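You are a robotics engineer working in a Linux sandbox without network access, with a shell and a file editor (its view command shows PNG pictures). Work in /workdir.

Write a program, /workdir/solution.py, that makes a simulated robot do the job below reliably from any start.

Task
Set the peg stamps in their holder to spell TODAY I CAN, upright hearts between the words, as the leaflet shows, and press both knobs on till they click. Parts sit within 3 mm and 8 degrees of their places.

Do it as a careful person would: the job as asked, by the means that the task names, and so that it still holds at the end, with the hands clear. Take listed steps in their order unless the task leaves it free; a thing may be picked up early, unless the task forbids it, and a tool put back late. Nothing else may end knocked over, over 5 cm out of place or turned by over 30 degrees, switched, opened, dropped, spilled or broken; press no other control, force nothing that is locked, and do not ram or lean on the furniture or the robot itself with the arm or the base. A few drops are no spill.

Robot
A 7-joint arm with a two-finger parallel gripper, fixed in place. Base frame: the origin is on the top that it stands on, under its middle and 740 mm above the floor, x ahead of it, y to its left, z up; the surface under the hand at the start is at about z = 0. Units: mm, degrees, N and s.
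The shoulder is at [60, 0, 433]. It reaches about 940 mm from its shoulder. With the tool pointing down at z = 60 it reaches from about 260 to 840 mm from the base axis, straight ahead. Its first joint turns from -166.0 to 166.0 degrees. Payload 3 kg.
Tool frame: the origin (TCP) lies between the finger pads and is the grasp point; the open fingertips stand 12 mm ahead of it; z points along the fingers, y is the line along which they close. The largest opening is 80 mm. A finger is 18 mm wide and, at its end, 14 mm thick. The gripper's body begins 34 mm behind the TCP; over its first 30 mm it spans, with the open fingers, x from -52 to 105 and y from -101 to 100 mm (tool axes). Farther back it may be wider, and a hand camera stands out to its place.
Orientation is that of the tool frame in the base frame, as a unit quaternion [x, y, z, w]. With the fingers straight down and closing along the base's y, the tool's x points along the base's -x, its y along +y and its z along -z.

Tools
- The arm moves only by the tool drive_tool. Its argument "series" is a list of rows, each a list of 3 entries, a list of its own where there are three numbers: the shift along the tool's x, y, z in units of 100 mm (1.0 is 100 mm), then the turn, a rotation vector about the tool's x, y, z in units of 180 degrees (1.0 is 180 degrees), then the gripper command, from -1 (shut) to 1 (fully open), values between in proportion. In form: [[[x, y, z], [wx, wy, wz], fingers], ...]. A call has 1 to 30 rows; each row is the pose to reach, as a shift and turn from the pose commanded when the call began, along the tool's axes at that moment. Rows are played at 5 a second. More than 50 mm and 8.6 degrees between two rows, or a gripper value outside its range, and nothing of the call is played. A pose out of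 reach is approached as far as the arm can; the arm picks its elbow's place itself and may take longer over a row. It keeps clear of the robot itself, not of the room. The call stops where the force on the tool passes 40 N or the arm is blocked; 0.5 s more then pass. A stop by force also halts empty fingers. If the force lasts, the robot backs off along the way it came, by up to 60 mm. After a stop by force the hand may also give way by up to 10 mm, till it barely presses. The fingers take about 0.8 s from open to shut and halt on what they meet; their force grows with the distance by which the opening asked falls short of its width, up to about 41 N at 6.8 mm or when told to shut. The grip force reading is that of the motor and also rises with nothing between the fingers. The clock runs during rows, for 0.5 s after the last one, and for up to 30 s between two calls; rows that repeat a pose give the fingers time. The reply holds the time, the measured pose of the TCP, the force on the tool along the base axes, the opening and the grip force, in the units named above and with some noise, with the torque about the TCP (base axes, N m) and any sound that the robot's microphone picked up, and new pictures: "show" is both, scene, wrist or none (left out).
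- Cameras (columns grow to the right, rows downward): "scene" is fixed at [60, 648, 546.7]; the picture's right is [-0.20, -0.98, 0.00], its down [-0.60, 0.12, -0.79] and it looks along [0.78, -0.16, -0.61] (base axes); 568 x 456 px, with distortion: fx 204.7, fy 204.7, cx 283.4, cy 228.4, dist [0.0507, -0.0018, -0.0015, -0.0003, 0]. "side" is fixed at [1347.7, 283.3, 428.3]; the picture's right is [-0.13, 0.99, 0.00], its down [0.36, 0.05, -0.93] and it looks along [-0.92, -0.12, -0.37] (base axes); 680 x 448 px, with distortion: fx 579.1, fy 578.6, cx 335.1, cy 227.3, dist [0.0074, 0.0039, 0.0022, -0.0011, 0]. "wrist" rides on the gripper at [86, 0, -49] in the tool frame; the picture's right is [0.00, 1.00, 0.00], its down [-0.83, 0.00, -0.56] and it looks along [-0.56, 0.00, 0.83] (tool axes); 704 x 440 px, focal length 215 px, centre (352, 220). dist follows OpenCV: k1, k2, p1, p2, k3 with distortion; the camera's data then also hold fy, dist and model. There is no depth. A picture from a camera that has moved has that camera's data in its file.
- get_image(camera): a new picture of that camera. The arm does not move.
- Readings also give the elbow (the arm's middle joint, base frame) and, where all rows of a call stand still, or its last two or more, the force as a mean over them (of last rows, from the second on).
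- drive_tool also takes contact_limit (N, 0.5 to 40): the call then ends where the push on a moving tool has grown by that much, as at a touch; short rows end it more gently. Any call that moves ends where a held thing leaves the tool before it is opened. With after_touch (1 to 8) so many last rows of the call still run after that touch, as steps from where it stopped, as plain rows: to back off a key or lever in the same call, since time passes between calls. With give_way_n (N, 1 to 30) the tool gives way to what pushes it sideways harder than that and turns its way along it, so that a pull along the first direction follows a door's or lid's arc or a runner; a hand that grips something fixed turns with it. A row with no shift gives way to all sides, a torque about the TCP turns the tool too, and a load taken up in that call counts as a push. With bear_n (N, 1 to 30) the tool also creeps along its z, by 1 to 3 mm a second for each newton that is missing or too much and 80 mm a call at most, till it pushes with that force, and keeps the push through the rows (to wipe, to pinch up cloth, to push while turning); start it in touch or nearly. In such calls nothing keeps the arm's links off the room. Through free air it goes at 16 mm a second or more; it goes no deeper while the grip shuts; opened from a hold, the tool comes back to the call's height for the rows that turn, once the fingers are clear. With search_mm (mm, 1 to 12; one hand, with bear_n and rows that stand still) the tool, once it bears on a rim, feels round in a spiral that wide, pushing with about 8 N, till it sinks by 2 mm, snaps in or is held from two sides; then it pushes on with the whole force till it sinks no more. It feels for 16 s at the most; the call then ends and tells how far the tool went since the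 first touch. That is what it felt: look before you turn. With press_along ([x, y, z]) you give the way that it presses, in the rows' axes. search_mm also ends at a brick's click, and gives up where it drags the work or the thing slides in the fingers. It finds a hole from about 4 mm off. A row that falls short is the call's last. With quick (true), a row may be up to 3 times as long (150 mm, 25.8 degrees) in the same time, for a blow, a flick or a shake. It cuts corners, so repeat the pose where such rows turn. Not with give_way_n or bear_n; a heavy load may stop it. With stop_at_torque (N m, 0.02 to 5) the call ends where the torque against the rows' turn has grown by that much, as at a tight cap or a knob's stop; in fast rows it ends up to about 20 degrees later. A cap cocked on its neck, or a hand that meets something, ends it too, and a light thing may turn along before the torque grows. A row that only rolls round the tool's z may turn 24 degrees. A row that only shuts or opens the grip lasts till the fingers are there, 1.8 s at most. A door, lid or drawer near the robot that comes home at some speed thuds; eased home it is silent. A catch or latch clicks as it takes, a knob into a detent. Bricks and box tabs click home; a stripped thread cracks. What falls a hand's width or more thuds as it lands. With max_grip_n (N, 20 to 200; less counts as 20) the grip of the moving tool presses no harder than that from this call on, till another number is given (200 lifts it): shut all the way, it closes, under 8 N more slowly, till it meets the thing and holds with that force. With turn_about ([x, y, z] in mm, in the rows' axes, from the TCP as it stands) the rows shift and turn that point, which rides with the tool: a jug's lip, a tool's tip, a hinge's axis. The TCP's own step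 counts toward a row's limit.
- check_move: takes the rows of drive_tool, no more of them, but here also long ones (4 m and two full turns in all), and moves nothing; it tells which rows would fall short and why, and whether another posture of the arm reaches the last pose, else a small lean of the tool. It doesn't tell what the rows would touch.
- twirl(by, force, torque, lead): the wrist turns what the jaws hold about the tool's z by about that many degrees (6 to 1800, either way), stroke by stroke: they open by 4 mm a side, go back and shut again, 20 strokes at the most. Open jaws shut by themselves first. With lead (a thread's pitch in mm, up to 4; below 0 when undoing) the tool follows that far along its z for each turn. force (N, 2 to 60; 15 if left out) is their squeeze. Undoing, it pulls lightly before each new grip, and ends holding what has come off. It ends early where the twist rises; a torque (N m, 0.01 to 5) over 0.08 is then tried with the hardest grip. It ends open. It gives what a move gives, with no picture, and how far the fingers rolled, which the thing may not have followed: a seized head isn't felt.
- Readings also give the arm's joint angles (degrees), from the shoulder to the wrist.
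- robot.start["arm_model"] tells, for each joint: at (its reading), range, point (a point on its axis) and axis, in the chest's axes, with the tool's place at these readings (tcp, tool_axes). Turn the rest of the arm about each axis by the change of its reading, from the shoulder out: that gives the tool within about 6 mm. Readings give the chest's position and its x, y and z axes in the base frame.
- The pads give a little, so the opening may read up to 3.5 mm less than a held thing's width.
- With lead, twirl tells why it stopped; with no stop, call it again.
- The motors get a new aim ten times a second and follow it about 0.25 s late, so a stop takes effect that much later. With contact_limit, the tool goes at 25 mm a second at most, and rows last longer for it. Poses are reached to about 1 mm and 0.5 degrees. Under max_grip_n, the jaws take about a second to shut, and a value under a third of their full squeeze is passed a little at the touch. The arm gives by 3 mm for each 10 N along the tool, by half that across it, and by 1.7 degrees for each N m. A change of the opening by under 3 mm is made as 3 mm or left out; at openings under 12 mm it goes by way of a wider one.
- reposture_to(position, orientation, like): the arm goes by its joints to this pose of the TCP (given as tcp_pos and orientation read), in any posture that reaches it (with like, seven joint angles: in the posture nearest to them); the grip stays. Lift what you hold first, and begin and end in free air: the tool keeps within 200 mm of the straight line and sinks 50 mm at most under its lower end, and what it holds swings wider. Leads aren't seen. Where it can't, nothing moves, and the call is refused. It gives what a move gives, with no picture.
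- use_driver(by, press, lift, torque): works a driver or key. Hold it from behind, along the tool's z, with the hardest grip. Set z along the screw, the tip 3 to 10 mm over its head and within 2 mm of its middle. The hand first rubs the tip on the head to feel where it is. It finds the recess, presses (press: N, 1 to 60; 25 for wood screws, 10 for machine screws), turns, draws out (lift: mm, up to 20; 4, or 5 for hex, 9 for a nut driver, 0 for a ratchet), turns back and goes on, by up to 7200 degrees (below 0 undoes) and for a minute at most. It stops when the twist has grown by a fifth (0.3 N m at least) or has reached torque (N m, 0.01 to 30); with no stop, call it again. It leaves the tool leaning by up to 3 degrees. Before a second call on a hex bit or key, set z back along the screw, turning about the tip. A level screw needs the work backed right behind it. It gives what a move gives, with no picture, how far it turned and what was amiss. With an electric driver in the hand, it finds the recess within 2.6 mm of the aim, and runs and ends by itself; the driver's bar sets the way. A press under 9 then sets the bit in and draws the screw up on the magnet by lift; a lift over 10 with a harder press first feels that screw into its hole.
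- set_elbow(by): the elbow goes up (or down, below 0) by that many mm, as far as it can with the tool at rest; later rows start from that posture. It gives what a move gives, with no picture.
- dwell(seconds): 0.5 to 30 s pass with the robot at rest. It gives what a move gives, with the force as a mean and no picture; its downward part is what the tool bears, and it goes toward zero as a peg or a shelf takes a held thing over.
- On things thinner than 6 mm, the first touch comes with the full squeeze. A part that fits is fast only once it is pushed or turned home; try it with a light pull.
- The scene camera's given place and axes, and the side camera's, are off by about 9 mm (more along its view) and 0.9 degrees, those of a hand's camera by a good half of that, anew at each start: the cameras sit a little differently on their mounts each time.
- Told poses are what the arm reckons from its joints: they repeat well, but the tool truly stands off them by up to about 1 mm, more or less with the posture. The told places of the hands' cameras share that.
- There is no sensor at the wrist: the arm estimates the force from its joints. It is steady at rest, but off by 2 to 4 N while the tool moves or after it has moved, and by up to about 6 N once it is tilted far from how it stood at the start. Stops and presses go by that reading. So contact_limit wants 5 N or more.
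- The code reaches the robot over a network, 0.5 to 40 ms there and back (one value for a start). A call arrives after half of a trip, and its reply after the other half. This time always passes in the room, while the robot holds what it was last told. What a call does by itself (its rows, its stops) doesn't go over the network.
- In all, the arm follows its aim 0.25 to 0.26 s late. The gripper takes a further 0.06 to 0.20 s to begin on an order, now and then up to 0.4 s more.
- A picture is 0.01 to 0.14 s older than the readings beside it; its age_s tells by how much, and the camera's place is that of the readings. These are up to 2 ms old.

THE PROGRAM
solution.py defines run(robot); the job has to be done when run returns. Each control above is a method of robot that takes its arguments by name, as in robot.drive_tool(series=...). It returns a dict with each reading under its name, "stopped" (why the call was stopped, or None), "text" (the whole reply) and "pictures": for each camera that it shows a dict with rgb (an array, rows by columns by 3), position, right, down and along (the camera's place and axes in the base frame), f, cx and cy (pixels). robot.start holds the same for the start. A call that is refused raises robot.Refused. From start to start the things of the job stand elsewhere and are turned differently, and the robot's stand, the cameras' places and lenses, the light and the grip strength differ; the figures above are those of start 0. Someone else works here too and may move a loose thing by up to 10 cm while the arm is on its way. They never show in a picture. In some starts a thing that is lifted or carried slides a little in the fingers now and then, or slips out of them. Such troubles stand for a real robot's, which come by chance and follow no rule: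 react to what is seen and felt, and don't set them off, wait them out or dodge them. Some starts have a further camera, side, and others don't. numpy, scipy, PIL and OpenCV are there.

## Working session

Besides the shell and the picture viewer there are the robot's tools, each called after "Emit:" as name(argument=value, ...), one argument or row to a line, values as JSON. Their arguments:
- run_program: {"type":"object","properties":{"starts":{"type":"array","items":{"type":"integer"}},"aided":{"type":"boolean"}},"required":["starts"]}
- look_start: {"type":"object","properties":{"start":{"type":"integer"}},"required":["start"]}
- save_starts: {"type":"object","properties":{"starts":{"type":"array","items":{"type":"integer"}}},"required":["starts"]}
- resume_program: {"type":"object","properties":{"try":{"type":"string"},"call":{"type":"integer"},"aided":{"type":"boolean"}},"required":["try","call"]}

Start 0 reads:
time: 0.0
tcp_pos: [492.3, 248.0, 302.1]
orientation: [0.001, 1.0, 0.0, 0.0]
force: [0.0, 0.0, 0.0]
wrist_torque: [0.0, 0.0, 0.0]
finger_gap: 79.9
gripper_force: 0.1
joint angles: [29.6, 2.6, 0.3, 136.5, 0.0, 41.0, 29.9]
elbow: [144.1, 47.9, 745.0]
chest position: [0.1, -0.1, 433.0]
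chest axes: [[1.0, 0.0, 0.0], [0.0, 1.0, 0.0], [0.0, 0.0, 1.0]]
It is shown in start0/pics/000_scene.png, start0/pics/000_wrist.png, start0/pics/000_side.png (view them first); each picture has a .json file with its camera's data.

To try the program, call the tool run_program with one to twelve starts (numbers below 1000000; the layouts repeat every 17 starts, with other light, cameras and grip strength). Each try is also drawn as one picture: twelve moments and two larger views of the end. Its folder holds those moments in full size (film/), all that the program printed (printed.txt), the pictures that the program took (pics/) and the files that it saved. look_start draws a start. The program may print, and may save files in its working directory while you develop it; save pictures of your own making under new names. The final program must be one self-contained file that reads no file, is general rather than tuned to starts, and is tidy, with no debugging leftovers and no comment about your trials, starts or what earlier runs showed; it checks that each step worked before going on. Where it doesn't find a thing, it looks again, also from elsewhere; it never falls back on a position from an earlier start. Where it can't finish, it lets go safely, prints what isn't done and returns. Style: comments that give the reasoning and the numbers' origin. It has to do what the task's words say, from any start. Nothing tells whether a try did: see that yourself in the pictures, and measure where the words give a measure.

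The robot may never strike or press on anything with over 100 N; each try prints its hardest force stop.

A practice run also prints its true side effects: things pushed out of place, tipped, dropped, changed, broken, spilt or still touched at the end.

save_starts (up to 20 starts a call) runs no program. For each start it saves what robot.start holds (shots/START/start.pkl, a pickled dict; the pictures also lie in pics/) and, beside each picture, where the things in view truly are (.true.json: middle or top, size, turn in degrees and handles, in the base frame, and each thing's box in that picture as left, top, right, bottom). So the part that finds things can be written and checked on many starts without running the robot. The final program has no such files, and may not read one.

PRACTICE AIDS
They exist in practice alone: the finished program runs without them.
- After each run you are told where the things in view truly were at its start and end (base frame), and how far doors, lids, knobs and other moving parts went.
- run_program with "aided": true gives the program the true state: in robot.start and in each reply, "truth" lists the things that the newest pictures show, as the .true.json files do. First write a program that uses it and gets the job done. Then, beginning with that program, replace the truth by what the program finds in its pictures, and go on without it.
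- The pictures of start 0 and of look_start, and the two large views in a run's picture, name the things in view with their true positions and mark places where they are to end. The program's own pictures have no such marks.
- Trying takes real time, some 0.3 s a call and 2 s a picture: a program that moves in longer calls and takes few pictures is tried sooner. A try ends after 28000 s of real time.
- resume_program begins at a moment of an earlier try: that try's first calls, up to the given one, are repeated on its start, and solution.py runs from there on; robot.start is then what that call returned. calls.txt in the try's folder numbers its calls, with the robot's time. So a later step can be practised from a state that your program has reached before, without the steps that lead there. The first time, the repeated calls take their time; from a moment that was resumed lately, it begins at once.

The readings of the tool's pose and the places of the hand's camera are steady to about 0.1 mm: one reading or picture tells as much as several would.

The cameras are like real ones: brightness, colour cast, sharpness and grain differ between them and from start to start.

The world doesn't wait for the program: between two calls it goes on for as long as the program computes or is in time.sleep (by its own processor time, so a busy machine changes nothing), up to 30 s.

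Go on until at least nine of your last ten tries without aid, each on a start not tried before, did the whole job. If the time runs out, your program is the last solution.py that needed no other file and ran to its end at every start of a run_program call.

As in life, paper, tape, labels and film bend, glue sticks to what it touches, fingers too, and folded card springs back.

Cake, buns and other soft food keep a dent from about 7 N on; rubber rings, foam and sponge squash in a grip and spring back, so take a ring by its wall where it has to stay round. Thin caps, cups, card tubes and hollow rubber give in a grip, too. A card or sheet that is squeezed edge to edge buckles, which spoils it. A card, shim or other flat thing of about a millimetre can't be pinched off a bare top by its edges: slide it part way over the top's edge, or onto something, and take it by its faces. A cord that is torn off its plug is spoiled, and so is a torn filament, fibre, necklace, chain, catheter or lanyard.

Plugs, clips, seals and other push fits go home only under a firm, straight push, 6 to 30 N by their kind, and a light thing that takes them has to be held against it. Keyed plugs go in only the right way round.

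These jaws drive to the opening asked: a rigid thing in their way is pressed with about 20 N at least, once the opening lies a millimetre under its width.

```bash
cd /workdir; ls -laR . | head -50; cat start0/pics/*.json; nproc; free -g; python3 -c "import cv2, numpy, scipy; print(cv2.__version__, numpy.__version__, scipy.__version__)"
```

```text
.:
total 16
drwxr-xr-x  4 agent agent 4096 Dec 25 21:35 .
drwxr-xr-x 22 root  root  4096 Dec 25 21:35 ..
drwxr-xr-x  2 agent agent 4096 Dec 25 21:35 pics
drwxr-xr-x  3 agent agent 4096 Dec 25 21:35 start0

./pics:
total 8
drwxr-xr-x 2 agent agent 4096 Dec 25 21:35 .
drwxr-xr-x 4 agent agent 4096 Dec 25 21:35 ..

./start0:
total 12
drwxr-xr-x 3 agent agent 4096 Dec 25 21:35 .
drwxr-xr-x 4 agent agent 4096 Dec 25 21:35 ..
drwxr-xr-x 2 agent agent 4096 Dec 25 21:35 pics

./start0/pics:
total 1240
drwxr-xr-x 2 agent agent   4096 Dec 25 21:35 .
drwxr-xr-x 3 agent agent   4096 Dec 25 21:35 ..
-rw-r--r-- 1 agent agent    274 Jan  1  1970 000_scene.json
-rw-r--r-- 1 agent agent 390789 Jan  1  1970 000_scene.png
-rw-r--r-- 1 agent agent    274 Jan  1  1970 000_side.json
-rw-r--r-- 1 agent agent 443875 Jan  1  1970 000_side.png
-rw-r--r-- 1 agent agent    192 Jan  1  1970 000_wrist.json
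-rw-r--r-- 1 agent agent 407476 Jan  1  1970 000_wrist.png
{"position": [60.0, 648.0, 546.7], "right": [-0.196, -0.9806, 0.0], "down": [-0.5967, 0.1193, -0.7935], "along": [0.7781, -0.1555, -0.6085], "f": 204.7, "cx": 283.4, "cy": 228.4, "fy": 204.7, "dist": [0.0507, -0.0018, -0.0015, -0.0003, 0], "model": "radial", "age_s": 0.102}{"position": [1347.7, 283.3, 428.3], "right": [-0.1252, 0.9921, 0.0], "down": [0.3624, 0.0457, -0.9309], "along": [-0.9236, -0.1166, -0.3652], "f": 579.1, "cx": 335.1, "cy": 227.3, "fy": 578.6, "dist": [0.0074, 0.0039, 0.0022, -0.0011, 0], "model": "radial", "age_s": 0.101}{"position": [406.3, 248.1, 350.9], "right": [0.0005, 1.0, -0.0001], "down": [0.8272, -0.0003, 0.562], "along": [0.562, -0.0004, -0.8272], "f": 214.9, "cx": 352.0, "cy": 220.0, "age_s": 0.099}2
               total        used        free      shared  buff/cache   available
Mem:               3           0           3           0           0           3
Swap:              0           0           0
4.12.0 2.3.5 1.16.1
```

View /workdir/start0/pics/000_scene.png

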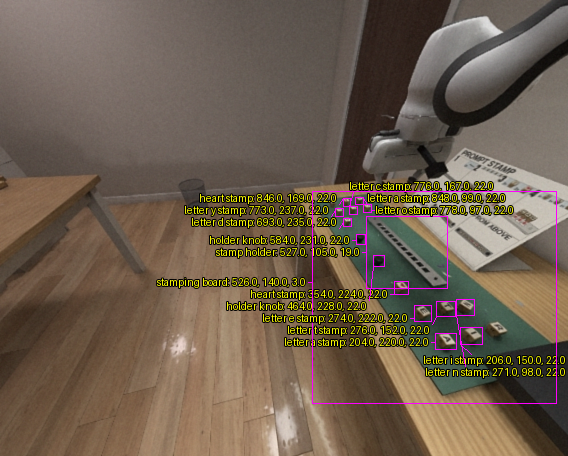

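View /workdir/start0/pics/000_wrist.png

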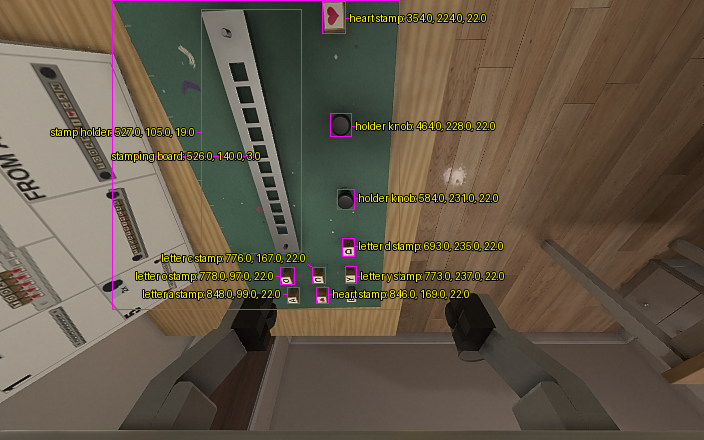

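View /workdir/start0/pics/000_side.png

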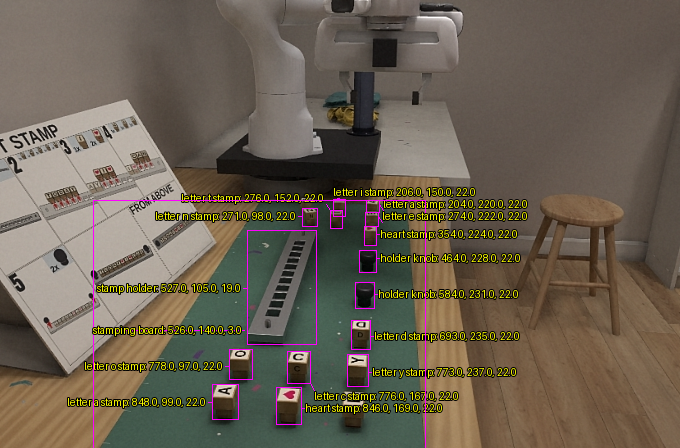

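Emit:
save_starts(
  starts=[0,1,2,3,4,5,6,7,8,9,10,11,12,13,14,15,16],
)

```text
shots/0: start.pkl, pics/000_scene.true.json, pics/000_wrist.true.json, pics/000_side.true.json
shots/1: start.pkl, pics/000_scene.true.json, pics/000_wrist.true.json, pics/000_side.true.json
shots/2: start.pkl, pics/000_scene.true.json, pics/000_wrist.true.json, pics/000_side.true.json
shots/3: start.pkl, pics/000_scene.true.json, pics/000_wrist.true.json, pics/000_side.true.json
shots/4: start.pkl, pics/000_scene.true.json, pics/000_wrist.true.json, pics/000_side.true.json
shots/5: start.pkl, pics/000_scene.true.json, pics/000_wrist.true.json, pics/000_side.true.json
shots/6: start.pkl, pics/000_scene.true.json, pics/000_wrist.true.json, pics/000_side.true.json
shots/7: start.pkl, pics/000_scene.true.json, pics/000_wrist.true.json, pics/000_side.true.json
shots/8: start.pkl, pics/000_scene.true.json, pics/000_wrist.true.json, pics/000_side.true.json
shots/9: start.pkl, pics/000_scene.true.json, pics/000_wrist.true.json, pics/000_side.true.json
shots/10: start.pkl, pics/000_scene.true.json, pics/000_wrist.true.json, pics/000_side.true.json
shots/11: start.pkl, pics/000_scene.true.json, pics/000_wrist.true.json, pics/000_side.true.json
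shots/12: start.pkl, pics/000_scene.true.json, pics/000_wrist.true.json, pics/000_side.true.json
shots/13: start.pkl, pics/000_scene.true.json, pics/000_wrist.true.json, pics/000_side.true.json
shots/14: start.pkl, pics/000_scene.true.json, pics/000_wrist.true.json, pics/000_side.true.json
shots/15: start.pkl, pics/000_scene.true.json, pics/000_wrist.true.json, pics/000_side.true.json
shots/16: start.pkl, pics/000_scene.true.json, pics/000_wrist.true.json, pics/000_side.true.json
```

Emit:
look_start(
  start=1,
)

```text
time: 0.0
tcp_pos: [489.5, -37.3, 327.1]
orientation: [0.0, 1.0, -0.001, -0.001]
force: [0.0, 0.0, 0.0]
wrist_torque: [0.0, 0.0, 0.0]
finger_gap: 80.1
gripper_force: 0.0
joint angles: [3.9, -11.1, -9.0, 147.9, -2.6, 43.1, -3.0]
elbow: [80.0, -11.9, 758.9]
chest position: [0.1, -0.0, 433.0]
chest axes: [[1.0, 0.0, 0.0], [0.0, 1.0, 0.0], [0.0, 0.0, 1.0]]
pictures: runs/002_start1/pics/000_scene.png, runs/002_start1/pics/000_wrist.png, runs/002_start1/pics/000_side.png
```

```bash
cd /workdir; ls -R shots/0; cat shots/0/pics/000_scene.true.json; echo; python3 -c "
import pickle
d=pickle.load(open('shots/0/start.pkl','rb'))
for k,v in d.items():
    if k=='pictures':
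        for c,p in v.items(): print(c,{a:(b if a!='rgb' else b.shape) for a,b in p.items()})
    else: print(k,':',v)
"
```

```text
shots/0:
pics
start.pkl

shots/0/pics:
000_scene.json
000_scene.png
000_scene.true.json
000_side.json
000_side.png
000_side.true.json
000_wrist.json
000_wrist.png
000_wrist.true.json
{"time_s": 0.0, "things": [{"name": "stamp holder", "centre": [527.0, 105.0, 19.0], "size": [364.0, 48.0, 26.0], "yaw": -178.0, "tilt": 0, "foot_top_z": [6.0, 32.0], "box": [366, 216, 447, 288]}, {"name": "letter t stamp", "centre": [276.0, 152.0, 22.0], "size": [23.0, 23.0, 31.0], "yaw": -178.0, "tilt": 0, "foot_top_z": [6.0, 37.0], "box": [436, 301, 455, 316]}, {"name": "letter o stamp", "centre": [778.0, 97.0, 22.0], "size": [23.0, 23.0, 31.0], "yaw": -174.0, "tilt": 0, "foot_top_z": [6.0, 37.0], "box": [363, 204, 371, 212]}, {"name": "letter d stamp", "centre": [693.0, 235.0, 22.0], "size": [23.0, 23.0, 31.0], "yaw": -88.0, "tilt": 0, "foot_top_z": [6.0, 37.0], "box": [343, 218, 351, 226]}, {"name": "letter a stamp", "centre": [204.0, 220.0, 22.0], "size": [23.0, 23.0, 31.0], "yaw": 176.0, "tilt": 0, "foot_top_z": [6.0, 37.0], "box": [435, 333, 456, 349]}, {"name": "letter y stamp", "centre": [773.0, 237.0, 22.0], "size": [23.0, 23.0, 31.0], "yaw": -178.0, "tilt": 0, "foot_top_z": [6.0, 37.0], "box": [335, 208, 343, 216]}, {"name": "heart stamp", "centre": [846.0, 169.0, 22.0], "size": [23.0, 23.0, 31.0], "yaw": 2.0, "tilt": 0, "foot_top_z": [6.0, 37.0], "box": [343, 198, 350, 206]}, {"name": "letter i stamp", "centre": [206.0, 150.0, 22.0], "size": [23.0, 23.0, 31.0], "yaw": -173.0, "tilt": 0, "foot_top_z": [6.0, 37.0], "box": [460, 327, 482, 344]}, {"name": "heart stamp", "centre": [354.0, 224.0, 22.0], "size": [23.0, 23.0, 31.0], "yaw": -178.0, "tilt": 0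, "foot_top_z": [6.0, 37.0], "box": [394, 281, 408, 294]}, {"name": "letter c stamp", "centre": [776.0, 167.0, 22.0], "size": [23.0, 23.0, 31.0], "yaw": 92.0, "tilt": 0, "foot_top_z": [6.0, 37.0], "box": [349, 206, 357, 214]}, {"name": "letter a stamp", "centre": [848.0, 99.0, 22.0], "size": [23.0, 23.0, 31.0], "yaw": -175.0, "tilt": 0, "foot_top_z": [6.0, 37.0], "box": [355, 197, 363, 204]}, {"name": "letter n stamp", "centre": [271.0, 98.0, 22.0], "size": [23.0, 23.0, 31.0], "yaw": -65.0, "tilt": 0, "foot_top_z": [6.0, 37.0], "box": [456, 299, 474, 315]}, {"name": "holder knob", "centre": [584.0, 231.0, 22.0], "size": [29.0, 29.0, 31.0], "yaw": -178.0, "tilt": 0, "foot_top_z": [6.0, 37.0], "box": [356, 234, 365, 244]}, {"name": "holder knob", "centre": [464.0, 228.0, 22.0], "size": [29.0, 29.0, 31.0], "yaw": -178.0, "tilt": 0, "foot_top_z": [6.0, 37.0], "box": [373, 255, 384, 266]}, {"name": "stamping board", "centre": [526.0, 140.0, 3.0], "size": [800.0, 330.0, 6.0], "yaw": -178.0, "tilt": 0, "foot_top_z": [0.0, 6.0], "box": [312, 191, 556, 403]}, {"name": "letter e stamp", "centre": [274.0, 222.0, 22.0], "size": [23.0, 23.0, 31.0], "yaw": -171.0, "tilt": 0, "foot_top_z": [6.0, 37.0], "box": [414, 305, 431, 321]}]}
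stopped : None
text : time: 0.0
tcp_pos: [492.3, 248.0, 302.1]
orientation: [0.001, 1.0, 0.0, 0.0]
force: [0.0, 0.0, 0.0]
wrist_torque: [0.0, 0.0, 0.0]
finger_gap: 79.9
gripper_force: 0.1
joint angles: [29.6, 2.6, 0.3, 136.5, 0.0, 41.0, 29.9]
elbow: [144.1, 47.9, 745.0]
chest position: [0.1, -0.1, 433.0]
chest axes: [[1.0, 0.0, 0.0], [0.0, 1.0, 0.0], [0.0, 0.0, 1.0]]
time : 0.0
tcp_pos : [492.3, 248.0, 302.1]
orientation : [0.001, 1.0, 0.0, 0.0]
force : [0.0, 0.0, 0.0]
wrist_torque : [0.0, 0.0, 0.0]
finger_gap : 79.9
gripper_force : 0.1
joint angles : [29.6, 2.6, 0.3, 136.5, 0.0, 41.0, 29.9]
elbow : [144.1, 47.9, 745.0]
chest position : [0.1, -0.1, 433.0]
chest axes : [[1.0, 0.0, 0.0], [0.0, 1.0, 0.0], [0.0, 0.0, 1.0]]
scene {'position': array([ 60. , 648. , 546.7]), 'right': array([-0.196 , -0.9806,  0.    ]), 'down': array([-0.5967,  0.1193, -0.7935]), 'along': array([ 0.7781, -0.1555, -0.6085]), 'f': 204.7, 'cx': 283.4, 'cy': 228.4, 'fy': 204.7, 'dist': array([ 0.0507, -0.0018, -0.0015, -0.0003,  0.    ]), 'model': 'radial', 'age_s': 0.102, 'rgb': (456, 568, 3)}
wrist {'position': array([406.3, 248.1, 350.9]), 'right': array([ 5.e-04,  1.e+00, -1.e-04]), 'down': array([ 8.272e-01, -3.000e-04,  5.620e-01]), 'along': array([ 5.620e-01, -4.000e-04, -8.272e-01]), 'f': 214.9, 'cx': 352.0, 'cy': 220.0, 'age_s': 0.099, 'rgb': (440, 704, 3)}
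side {'position': array([1347.7,  283.3,  428.3]), 'right': array([-0.1252,  0.9921,  0.    ]), 'down': array([ 0.3624,  0.0457, -0.9309]), 'along': array([-0.9236, -0.1166, -0.3652]), 'f': 579.1, 'cx': 335.1, 'cy': 227.3, 'fy': 578.6, 'dist': array([ 0.0074,  0.0039,  0.0022, -0.0011,  0.    ]), 'model': 'radial', 'age_s': 0.101, 'rgb': (448, 680, 3)}
arm_model : {'at': [29.56, 2.56, 0.25, 136.47, 0.01, 41.0, 29.87], 'range': [[-164.0, 164.0], [-99.0, 99.0], [-164.0, 164.0], [6.0, 174.0], [-164.0, 164.0], [-33.0, 179.0], [-209.0, 119.0]], 'point': [[60.0, 0.0, 0.0], [60.0, 0.0, 0.0], [72.3, 7.0, 315.7], [143.8, 48.0, 312.0], [416.2, 204.1, 76.1], [416.2, 204.1, 76.1], [492.5, 247.9, -30.9]], 'axis': [[0.0, 0.0, 1.0], [-0.4934, 0.8698, 0.0], [0.0389, 0.0221, 0.999], [-0.4972, 0.8676, 0.0002], [0.5687, 0.3261, -0.7551], [-0.4971, 0.8677, 0.0003], [-0.0008, 0.0, -1.0]], 'slides': [False, False, False, False, False, False, False], 'tcp': [492.4, 247.9, -130.9], 'tool_axes': [[-1.0, 0.0011, 0.0008], [0.0011, 1.0, 0.0], [-0.0008, 0.0, -1.0]]}
```

View /workdir/runs/002_start1/pics/000_wrist.png

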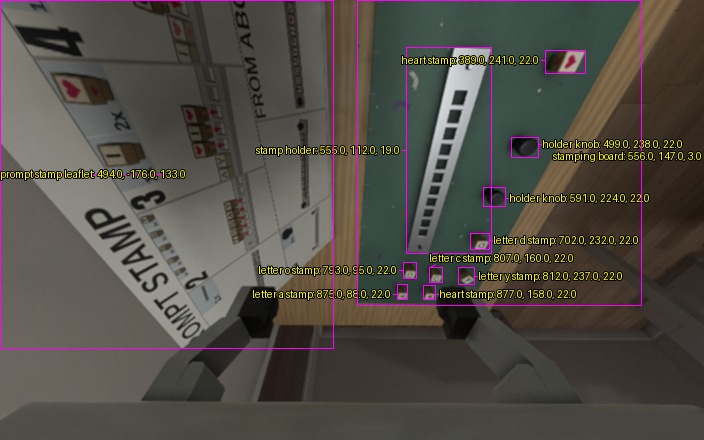

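View /workdir/runs/002_start1/pics/000_side.png

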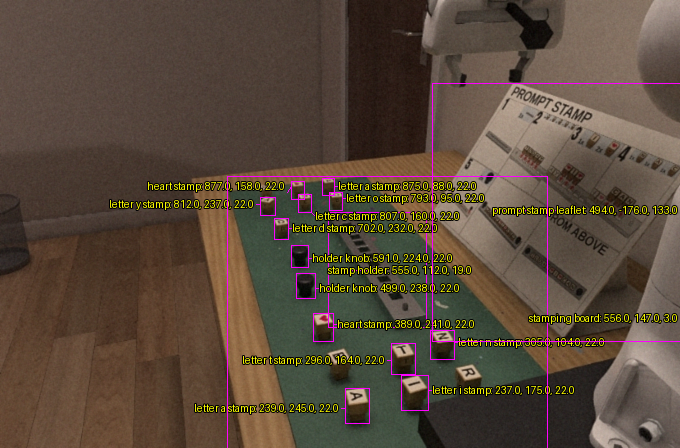

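View /workdir/runs/002_start1/pics/000_scene.png

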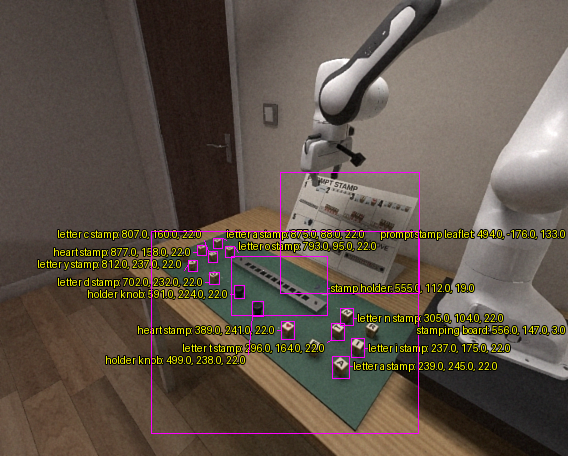

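```bash
cd /workdir; cat > dump.py <<'E'
import json,glob,pickle
for s in range(17):
    seen={}
    for f in sorted(glob.glob(f'shots/{s}/pics/*.true.json')):
        for t in json.load(open(f))['things']:
            seen[(t['name'],tuple(t['centre']))]=t
    d=pickle.load(open(f'shots/{s}/start.pkl','rb'))
    print('==',s,d['tcp_pos'],d['orientation'],list(d['pictures']), [ (p['rgb'].shape,p['f']) for p in d['pictures'].values()])
    print('  ','; '.join(f"{k[0].replace('letter ','').replace(' stamp','')} {int(t['centre'][0])},{int(t['centre'][1])},{int(t['centre'][2])} y{int(t['yaw'])}"+(f" t{t['tilt']}" if t['tilt'] else '')+(f" {t['size']}" if 'stamp' not in k[0][-5:] or s==0 else '') for k,t in sorted(seen.items())))
E
python3 dump.py
```

```text
== 0 [492.3, 248.0, 302.1] [0.001, 1.0, 0.0, 0.0] ['scene', 'wrist', 'side'] [((456, 568, 3), 204.7), ((440, 704, 3), 214.9), ((448, 680, 3), 579.1)]
   heart 354,224,22 y-178 [23.0, 23.0, 31.0]; heart 846,169,22 y2 [23.0, 23.0, 31.0]; holder knob 464,228,22 y-178 [29.0, 29.0, 31.0]; holder knob 584,231,22 y-178 [29.0, 29.0, 31.0]; a 204,220,22 y176 [23.0, 23.0, 31.0]; a 848,99,22 y-175 [23.0, 23.0, 31.0]; c 776,167,22 y92 [23.0, 23.0, 31.0]; d 693,235,22 y-88 [23.0, 23.0, 31.0]; e 274,222,22 y-171 [23.0, 23.0, 31.0]; i 206,150,22 y-173 [23.0, 23.0, 31.0]; n 271,98,22 y-65 [23.0, 23.0, 31.0]; o 778,97,22 y-174 [23.0, 23.0, 31.0]; t 276,152,22 y-178 [23.0, 23.0, 31.0]; y 773,237,22 y-178 [23.0, 23.0, 31.0]; stamp holder 527,105,19 y-178 [364.0, 48.0, 26.0]; stamping board 526,140,3 y-178 [800.0, 330.0, 6.0]
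== 1 [489.5, -37.3, 327.1] [0.0, 1.0, -0.001, -0.001] ['scene', 'wrist', 'side'] [((456, 568, 3), 280.8), ((440, 704, 3), 214.9), ((448, 680, 3), 533.4)]
   heart 389,241,22 y178; heart 877,158,22 y-2; holder knob 499,238,22 y178 [29.0, 29.0, 31.0]; holder knob 591,224,22 y65 [29.0, 29.0, 31.0]; a 239,245,22 y172; a 875,88,22 y-179; c 807,160,22 y88; d 702,232,22 y-90; i 237,175,22 y-177; n 305,104,22 y174; o 793,95,22 y86; t 296,164,22 y-93; y 812,237,22 y48; prompt leaflet 494,-176,133 y179 [420.0, 193.0, 265.0]; stamp holder 555,112,19 y178 [364.0, 48.0, 26.0]; stamping board 556,147,3 y178 [800.0, 330.0, 6.0]
== 2 [364.2, 368.7, 320.9] [0.0, 1.0, 0.001, 0.0] ['scene', 'wrist', 'side'] [((456, 568, 3), 253.1), ((440, 704, 3), 214.9), ((448, 680, 3), 606.0)]
   heart 362,279,22 y62; heart 859,173,22 y-2; holder knob 482,256,22 y178 [29.0, 29.0, 31.0]; holder knob 568,263,22 y-106 [29.0, 29.0, 31.0]; a 222,265,22 y172; a 846,112,22 y-122; c 789,175,22 y88; d 714,262,22 y-95; e 292,263,22 y-175; i 220,196,22 y-177; n 287,123,22 y174; o 787,105,22 y-178; r 217,126,22 y178; t 290,193,22 y178; y 792,245,22 y178; stamp holder 538,129,19 y178 [364.0, 48.0, 26.0]
== 3 [416.0, 141.4, 300.1] [0.0, 1.0, 0.0, 0.0] ['scene', 'wrist', 'side'] [((456, 568, 3), 252.4), ((440, 704, 3), 214.9), ((448, 680, 3), 568.8)]
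   heart 243,67,22 y-134; heart 634,369,22 y46; holder knob 474,204,22 y46 [29.0, 29.0, 31.0]; holder knob 567,304,22 y-176 [29.0, 29.0, 31.0]; a 186,104,22 y-127; a 739,477,22 y40; b 293,18,22 y46; c 267,116,22 y-22; d 384,112,22 y-121; i 689,525,22 y51; n 590,524,22 y42; o 241,166,22 y50; t 624,475,22 y-173; y 342,68,22 y46; stamp holder 426,334,19 y46 [364.0, 48.0, 26.0]; stamping board 451,310,3 y46 [800.0, 330.0, 6.0]
== 4 [379.2, -281.1, 276.4] [-0.001, 1.0, 0.0, -0.001] ['scene', 'wrist', 'side'] [((456, 568, 3), 210.6), ((440, 704, 3), 214.9), ((448, 680, 3), 606.0)]
   heart 482,-32,22 y132; heart 757,-444,22 y-48; holder knob 530,-112,22 y111 [29.0, 29.0, 31.0]; holder knob 636,-203,22 y132 [29.0, 29.0, 31.0]; a 382,80,22 y126; a 705,-490,22 y135; c 710,-392,22 y42; d 702,-295,22 y-73; i 349,35,22 y-20; n 334,-54,22 y174; o 658,-438,22 y136; t 377,-19,22 y132; y 762,-345,22 y132; prompt leaflet 238,-452,133 y131 [420.0, 193.0, 265.0]; stamp holder 503,-242,19 y132 [364.0, 48.0, 26.0]; stamping board 529,-219,3 y132 [800.0, 330.0, 6.0]
== 5 [517.9, 211.8, 328.2] [-0.001, 1.0, 0.0, 0.0] ['scene', 'wrist', 'side'] [((456, 568, 3), 239.0), ((440, 704, 3), 214.9), ((448, 680, 3), 606.0)]
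   heart 357,327,22 y-95; heart 828,261,22 y1; holder knob 434,308,22 y-143 [29.0, 29.0, 31.0]; holder knob 545,311,22 y66 [29.0, 29.0, 31.0]; a 187,323,22 y175; a 829,191,22 y-176; c 775,256,22 y172; d 677,329,22 y-89; i 188,253,22 y-174; n 259,184,22 y177; o 759,190,22 y-175; t 267,245,22 y101; y 757,330,22 y-179; prompt leaflet 398,-54,133 y179 [420.0, 193.0, 265.0]; stamp holder 508,202,19 y-179 [364.0, 48.0, 26.0]; stamping board 508,237,3 y-179 [800.0, 330.0, 6.0]
== 6 [459.0, -157.7, 343.7] [0.0, 1.0, 0.0, 0.0] ['scene', 'wrist', 'side'] [((456, 568, 3), 249.9), ((440, 704, 3), 214.9), ((448, 680, 3), 606.0)]
   heart 464,-46,22 y135; heart 766,-416,22 y-56; holder knob 531,-107,22 y-166 [29.0, 29.0, 31.0]; holder knob 632,-200,22 y-24 [29.0, 29.0, 31.0]; a 357,59,22 y129; a 714,-490,22 y138; c 714,-391,22 y45; d 706,-285,22 y-135; e 407,10,22 y142; i 308,10,22 y140; n 308,-89,22 y131; o 664,-440,22 y139; t 358,-40,22 y135; y 763,-341,22 y135; stamp holder 497,-254,19 y135 [364.0, 48.0, 26.0]; stamping board 522,-229,3 y135 [800.0, 330.0, 6.0]
== 7 [474.0, 106.1, 307.0] [-0.002, 1.0, 0.0, 0.001] ['scene', 'wrist', 'side'] [((456, 568, 3), 220.4), ((440, 704, 3), 214.9), ((448, 680, 3), 606.0)]
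   heart 375,264,22 y175; heart 848,171,22 y-84; holder knob 476,239,22 y100 [29.0, 29.0, 31.0]; holder knob 604,243,22 y175 [29.0, 29.0, 31.0]; a 225,277,22 y169; a 851,81,22 y178; c 787,157,22 y85; d 713,234,22 y-95; i 219,207,22 y180; n 283,131,22 y171; o 781,87,22 y179; t 309,210,22 y-45; y 793,227,22 y175; prompt leaflet 440,-183,133 y-180 [420.0, 193.0, 265.0]; stamp holder 533,124,19 y175 [364.0, 48.0, 26.0]; stamping board 536,159,3 y175 [800.0, 330.0, 6.0]
== 8 [229.3, 333.5, 338.3] [0.0, 1.0, 0.0, 0.0] ['scene', 'wrist', 'side'] [((456, 568, 3), 212.3), ((440, 704, 3), 214.9), ((448, 680, 3), 566.8)]
   heart 362,361,22 y176; heart 851,275,22 y63; holder knob 472,353,22 y176 [29.0, 29.0, 31.0]; holder knob 591,344,22 y176 [29.0, 29.0, 31.0]; a 195,381,22 y116; a 841,186,22 y179; c 763,274,22 y-127; d 701,337,22 y-94; e 282,366,22 y-177; i 207,301,22 y-179; n 272,227,22 y172; o 771,191,22 y180; r 202,232,22 y176; t 277,296,22 y176; y 781,331,22 y176; stamp holder 523,224,19 y176 [364.0, 48.0, 26.0]
== 9 [349.5, -336.3, 274.5] [-0.001, 1.0, 0.0, 0.0] ['scene', 'wrist', 'side'] [((456, 568, 3), 212.7), ((440, 704, 3), 214.9), ((448, 680, 3), 543.3)]
   heart 165,-263,22 y-54; heart 661,-360,22 y-1; holder knob 431,-354,22 y-1 [29.0, 29.0, 31.0]; holder knob 551,-357,22 y-1 [29.0, 29.0, 31.0]; a 183,-202,22 y-15; a 827,-352,22 y-126; b 171,-348,22 y-1; c 243,-279,22 y-91; d 321,-351,22 y89; i 813,-294,22 y4; n 745,-222,22 y-5; o 245,-209,22 y3; t 739,-281,22 y81; y 241,-349,22 y-1; stamp holder 494,-231,19 y-1 [364.0, 48.0, 26.0]; stamping board 493,-266,3 y-1 [800.0, 330.0, 6.0]
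== 10 [477.3, 168.7, 329.8] [0.001, 1.0, 0.0, 0.0] ['scene', 'wrist', 'side'] [((456, 568, 3), 253.1), ((440, 704, 3), 214.9), ((448, 680, 3), 601.6)]
   heart 250,67,22 y-78; heart 646,370,22 y56; holder knob 476,192,22 y42 [29.0, 29.0, 31.0]; holder knob 566,273,22 y42 [29.0, 29.0, 31.0]; a 189,123,22 y45; a 759,446,22 y36; b 283,19,22 y42; c 288,117,22 y-48; d 394,119,22 y132; i 712,498,22 y47; n 613,504,22 y38; o 224,172,22 y34; t 660,452,22 y42; y 330,81,22 y72; stamp holder 437,325,19 y42 [364.0, 48.0, 26.0]; stamping board 461,299,3 y42 [800.0, 330.0, 6.0]
== 11 [475.6, -95.6, 335.3] [-0.001, 1.0, 0.0, 0.0] ['scene', 'wrist', 'side'] [((456, 568, 3), 242.0), ((440, 704, 3), 214.9), ((448, 680, 3), 567.1)]
   heart 377,259,22 y180; heart 867,187,22 y0; holder knob 487,258,22 y180 [29.0, 29.0, 31.0]; holder knob 574,246,22 y-169 [29.0, 29.0, 31.0]; a 227,259,22 y174; a 884,125,22 y-85; c 797,187,22 y90; d 717,258,22 y-90; i 246,202,22 y-136; n 297,119,22 y176; o 797,117,22 y-176; t 297,189,22 y180; y 797,257,22 y180; prompt leaflet 525,-198,133 y177 [420.0, 193.0, 265.0]; stamp holder 547,133,19 y180 [364.0, 48.0, 26.0]; stamping board 547,168,3 y180 [800.0, 330.0, 6.0]
== 12 [504.6, -147.0, 274.0] [-0.001, 1.0, 0.0, 0.0] ['scene', 'wrist', 'side'] [((456, 568, 3), 258.2), ((440, 704, 3), 214.9), ((448, 680, 3), 606.0)]
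   heart 477,-10,22 y134; heart 770,-409,22 y-46; holder knob 565,-104,22 y160 [29.0, 29.0, 31.0]; holder knob 638,-174,22 y134 [29.0, 29.0, 31.0]; a 373,98,22 y128; a 720,-458,22 y137; c 718,-372,22 y-97; d 718,-267,22 y42; e 422,48,22 y141; i 323,49,22 y139; n 321,-50,22 y130; o 671,-408,22 y138; t 371,-1,22 y134; y 766,-326,22 y-53; stamp holder 507,-219,19 y134 [364.0, 48.0, 26.0]; stamping board 532,-194,3 y134 [800.0, 330.0, 6.0]
== 13 [380.2, -244.9, 299.2] [0.001, 1.0, 0.0, 0.0] ['scene', 'wrist', 'side'] [((456, 568, 3), 228.1), ((440, 704, 3), 214.9), ((448, 680, 3), 606.0)]
   heart 173,-217,22 y-19; heart 681,-310,22 y-1; holder knob 436,-289,22 y-74 [29.0, 29.0, 31.0]; holder knob 571,-308,22 y-1 [29.0, 29.0, 31.0]; a 173,-168,22 y27; a 846,-295,22 y-80; b 191,-304,22 y-1; c 262,-235,22 y-91; d 341,-306,22 y89; i 832,-242,22 y4; n 762,-171,22 y-5; o 253,-150,22 y118; t 762,-223,22 y-24; y 261,-305,22 y-1; stamp holder 512,-183,19 y-1 [364.0, 48.0, 26.0]; stamping board 512,-218,3 y-1 [800.0, 330.0, 6.0]
== 14 [465.3, -136.3, 260.5] [-0.001, 1.0, 0.0, -0.001] ['scene', 'wrist', 'side'] [((456, 568, 3), 231.4), ((440, 704, 3), 214.9), ((448, 680, 3), 606.0)]
   heart 436,-46,22 y141; heart 744,-467,22 y178; holder knob 528,-134,22 y135 [29.0, 29.0, 31.0]; holder knob 592,-220,22 y80 [29.0, 29.0, 31.0]; a 343,49,22 y129; a 699,-501,22 y138; c 699,-402,22 y45; d 691,-295,22 y-135; e 393,0,22 y142; i 300,-13,22 y41; n 294,-99,22 y131; o 650,-451,22 y139; t 344,-50,22 y135; y 738,-365,22 y51; stamp holder 483,-265,19 y135 [364.0, 48.0, 26.0]; stamping board 507,-240,3 y135 [800.0, 330.0, 6.0]
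== 15 [147.4, -513.4, 310.6] [0.0, 1.0, 0.0, 0.0] ['scene', 'wrist', 'side'] [((456, 568, 3), 196.8), ((440, 704, 3), 214.9), ((448, 680, 3), 606.0)]
   heart 84,-315,22 y-180; heart 574,-385,22 y0; holder knob 331,-369,22 y-18 [29.0, 29.0, 31.0]; holder knob 464,-385,22 y0 [29.0, 29.0, 31.0]; a 84,-245,22 y3; a 741,-365,22 y126; b 84,-385,22 y0; c 144,-297,22 y24; d 234,-385,22 y90; i 724,-314,22 y5; n 654,-244,22 y-4; o 134,-244,22 y-141; t 654,-314,22 y0; y 152,-368,22 y116; stamp holder 404,-260,19 y0 [364.0, 48.0, 26.0]
== 16 [468.4, -223.2, 298.6] [-0.001, 1.0, 0.0, 0.0] ['scene', 'wrist', 'side'] [((456, 568, 3), 226.6), ((440, 704, 3), 214.9), ((448, 680, 3), 597.1)]
   heart 425,-103,22 y138; heart 740,-485,22 y-42; holder knob 506,-177,22 y138 [29.0, 29.0, 31.0]; holder knob 595,-258,22 y138 [29.0, 29.0, 31.0]; a 314,-2,22 y132; a 694,-512,22 y-116; c 668,-444,22 y73; d 676,-332,22 y-132; e 366,-49,22 y145; i 267,-70,22 y-23; n 263,-133,22 y-77; o 641,-489,22 y142; t 318,-101,22 y138; y 735,-386,22 y138; stamp holder 449,-310,19 y-43 [364.0, 48.0, 26.0]; stamping board 490,-284,3 y138 [800.0, 330.0, 6.0]
```

```bash
cd /workdir; mkdir -p v; python3 -c "
import pickle,cv2,numpy as np
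def L(s,c): return pickle.load(open(f'shots/{s}/start.pkl','rb'))['pictures'][c]['rgb'][:,:,::-1]
cv2.imwrite('v/side0.png',cv2.resize(L(0,'side'),None,fx=2.5,fy=2.5,interpolation=cv2.INTER_CUBIC))
for name,c in (('wrist','wrist'),('side','side'),('scene','scene')):
    ims=[cv2.resize(L(s,c),(528,int(528*L(s,c).shape[0]/L(s,c).shape[1]))) for s in range(17)]
    ims=[cv2.putText(np.ascontiguousarray(i),str(k),(5,20),0,0.7,(0,255,255),2) for k,i in enumerate(ims)]
    ims+= [ims[0]*0]*3
    cv2.imwrite(f'v/all_{name}.png',np.vstack([np.hstack(ims[r*4:r*4+4]) for r in range(5)]))
"
```

```text
(no output)
```

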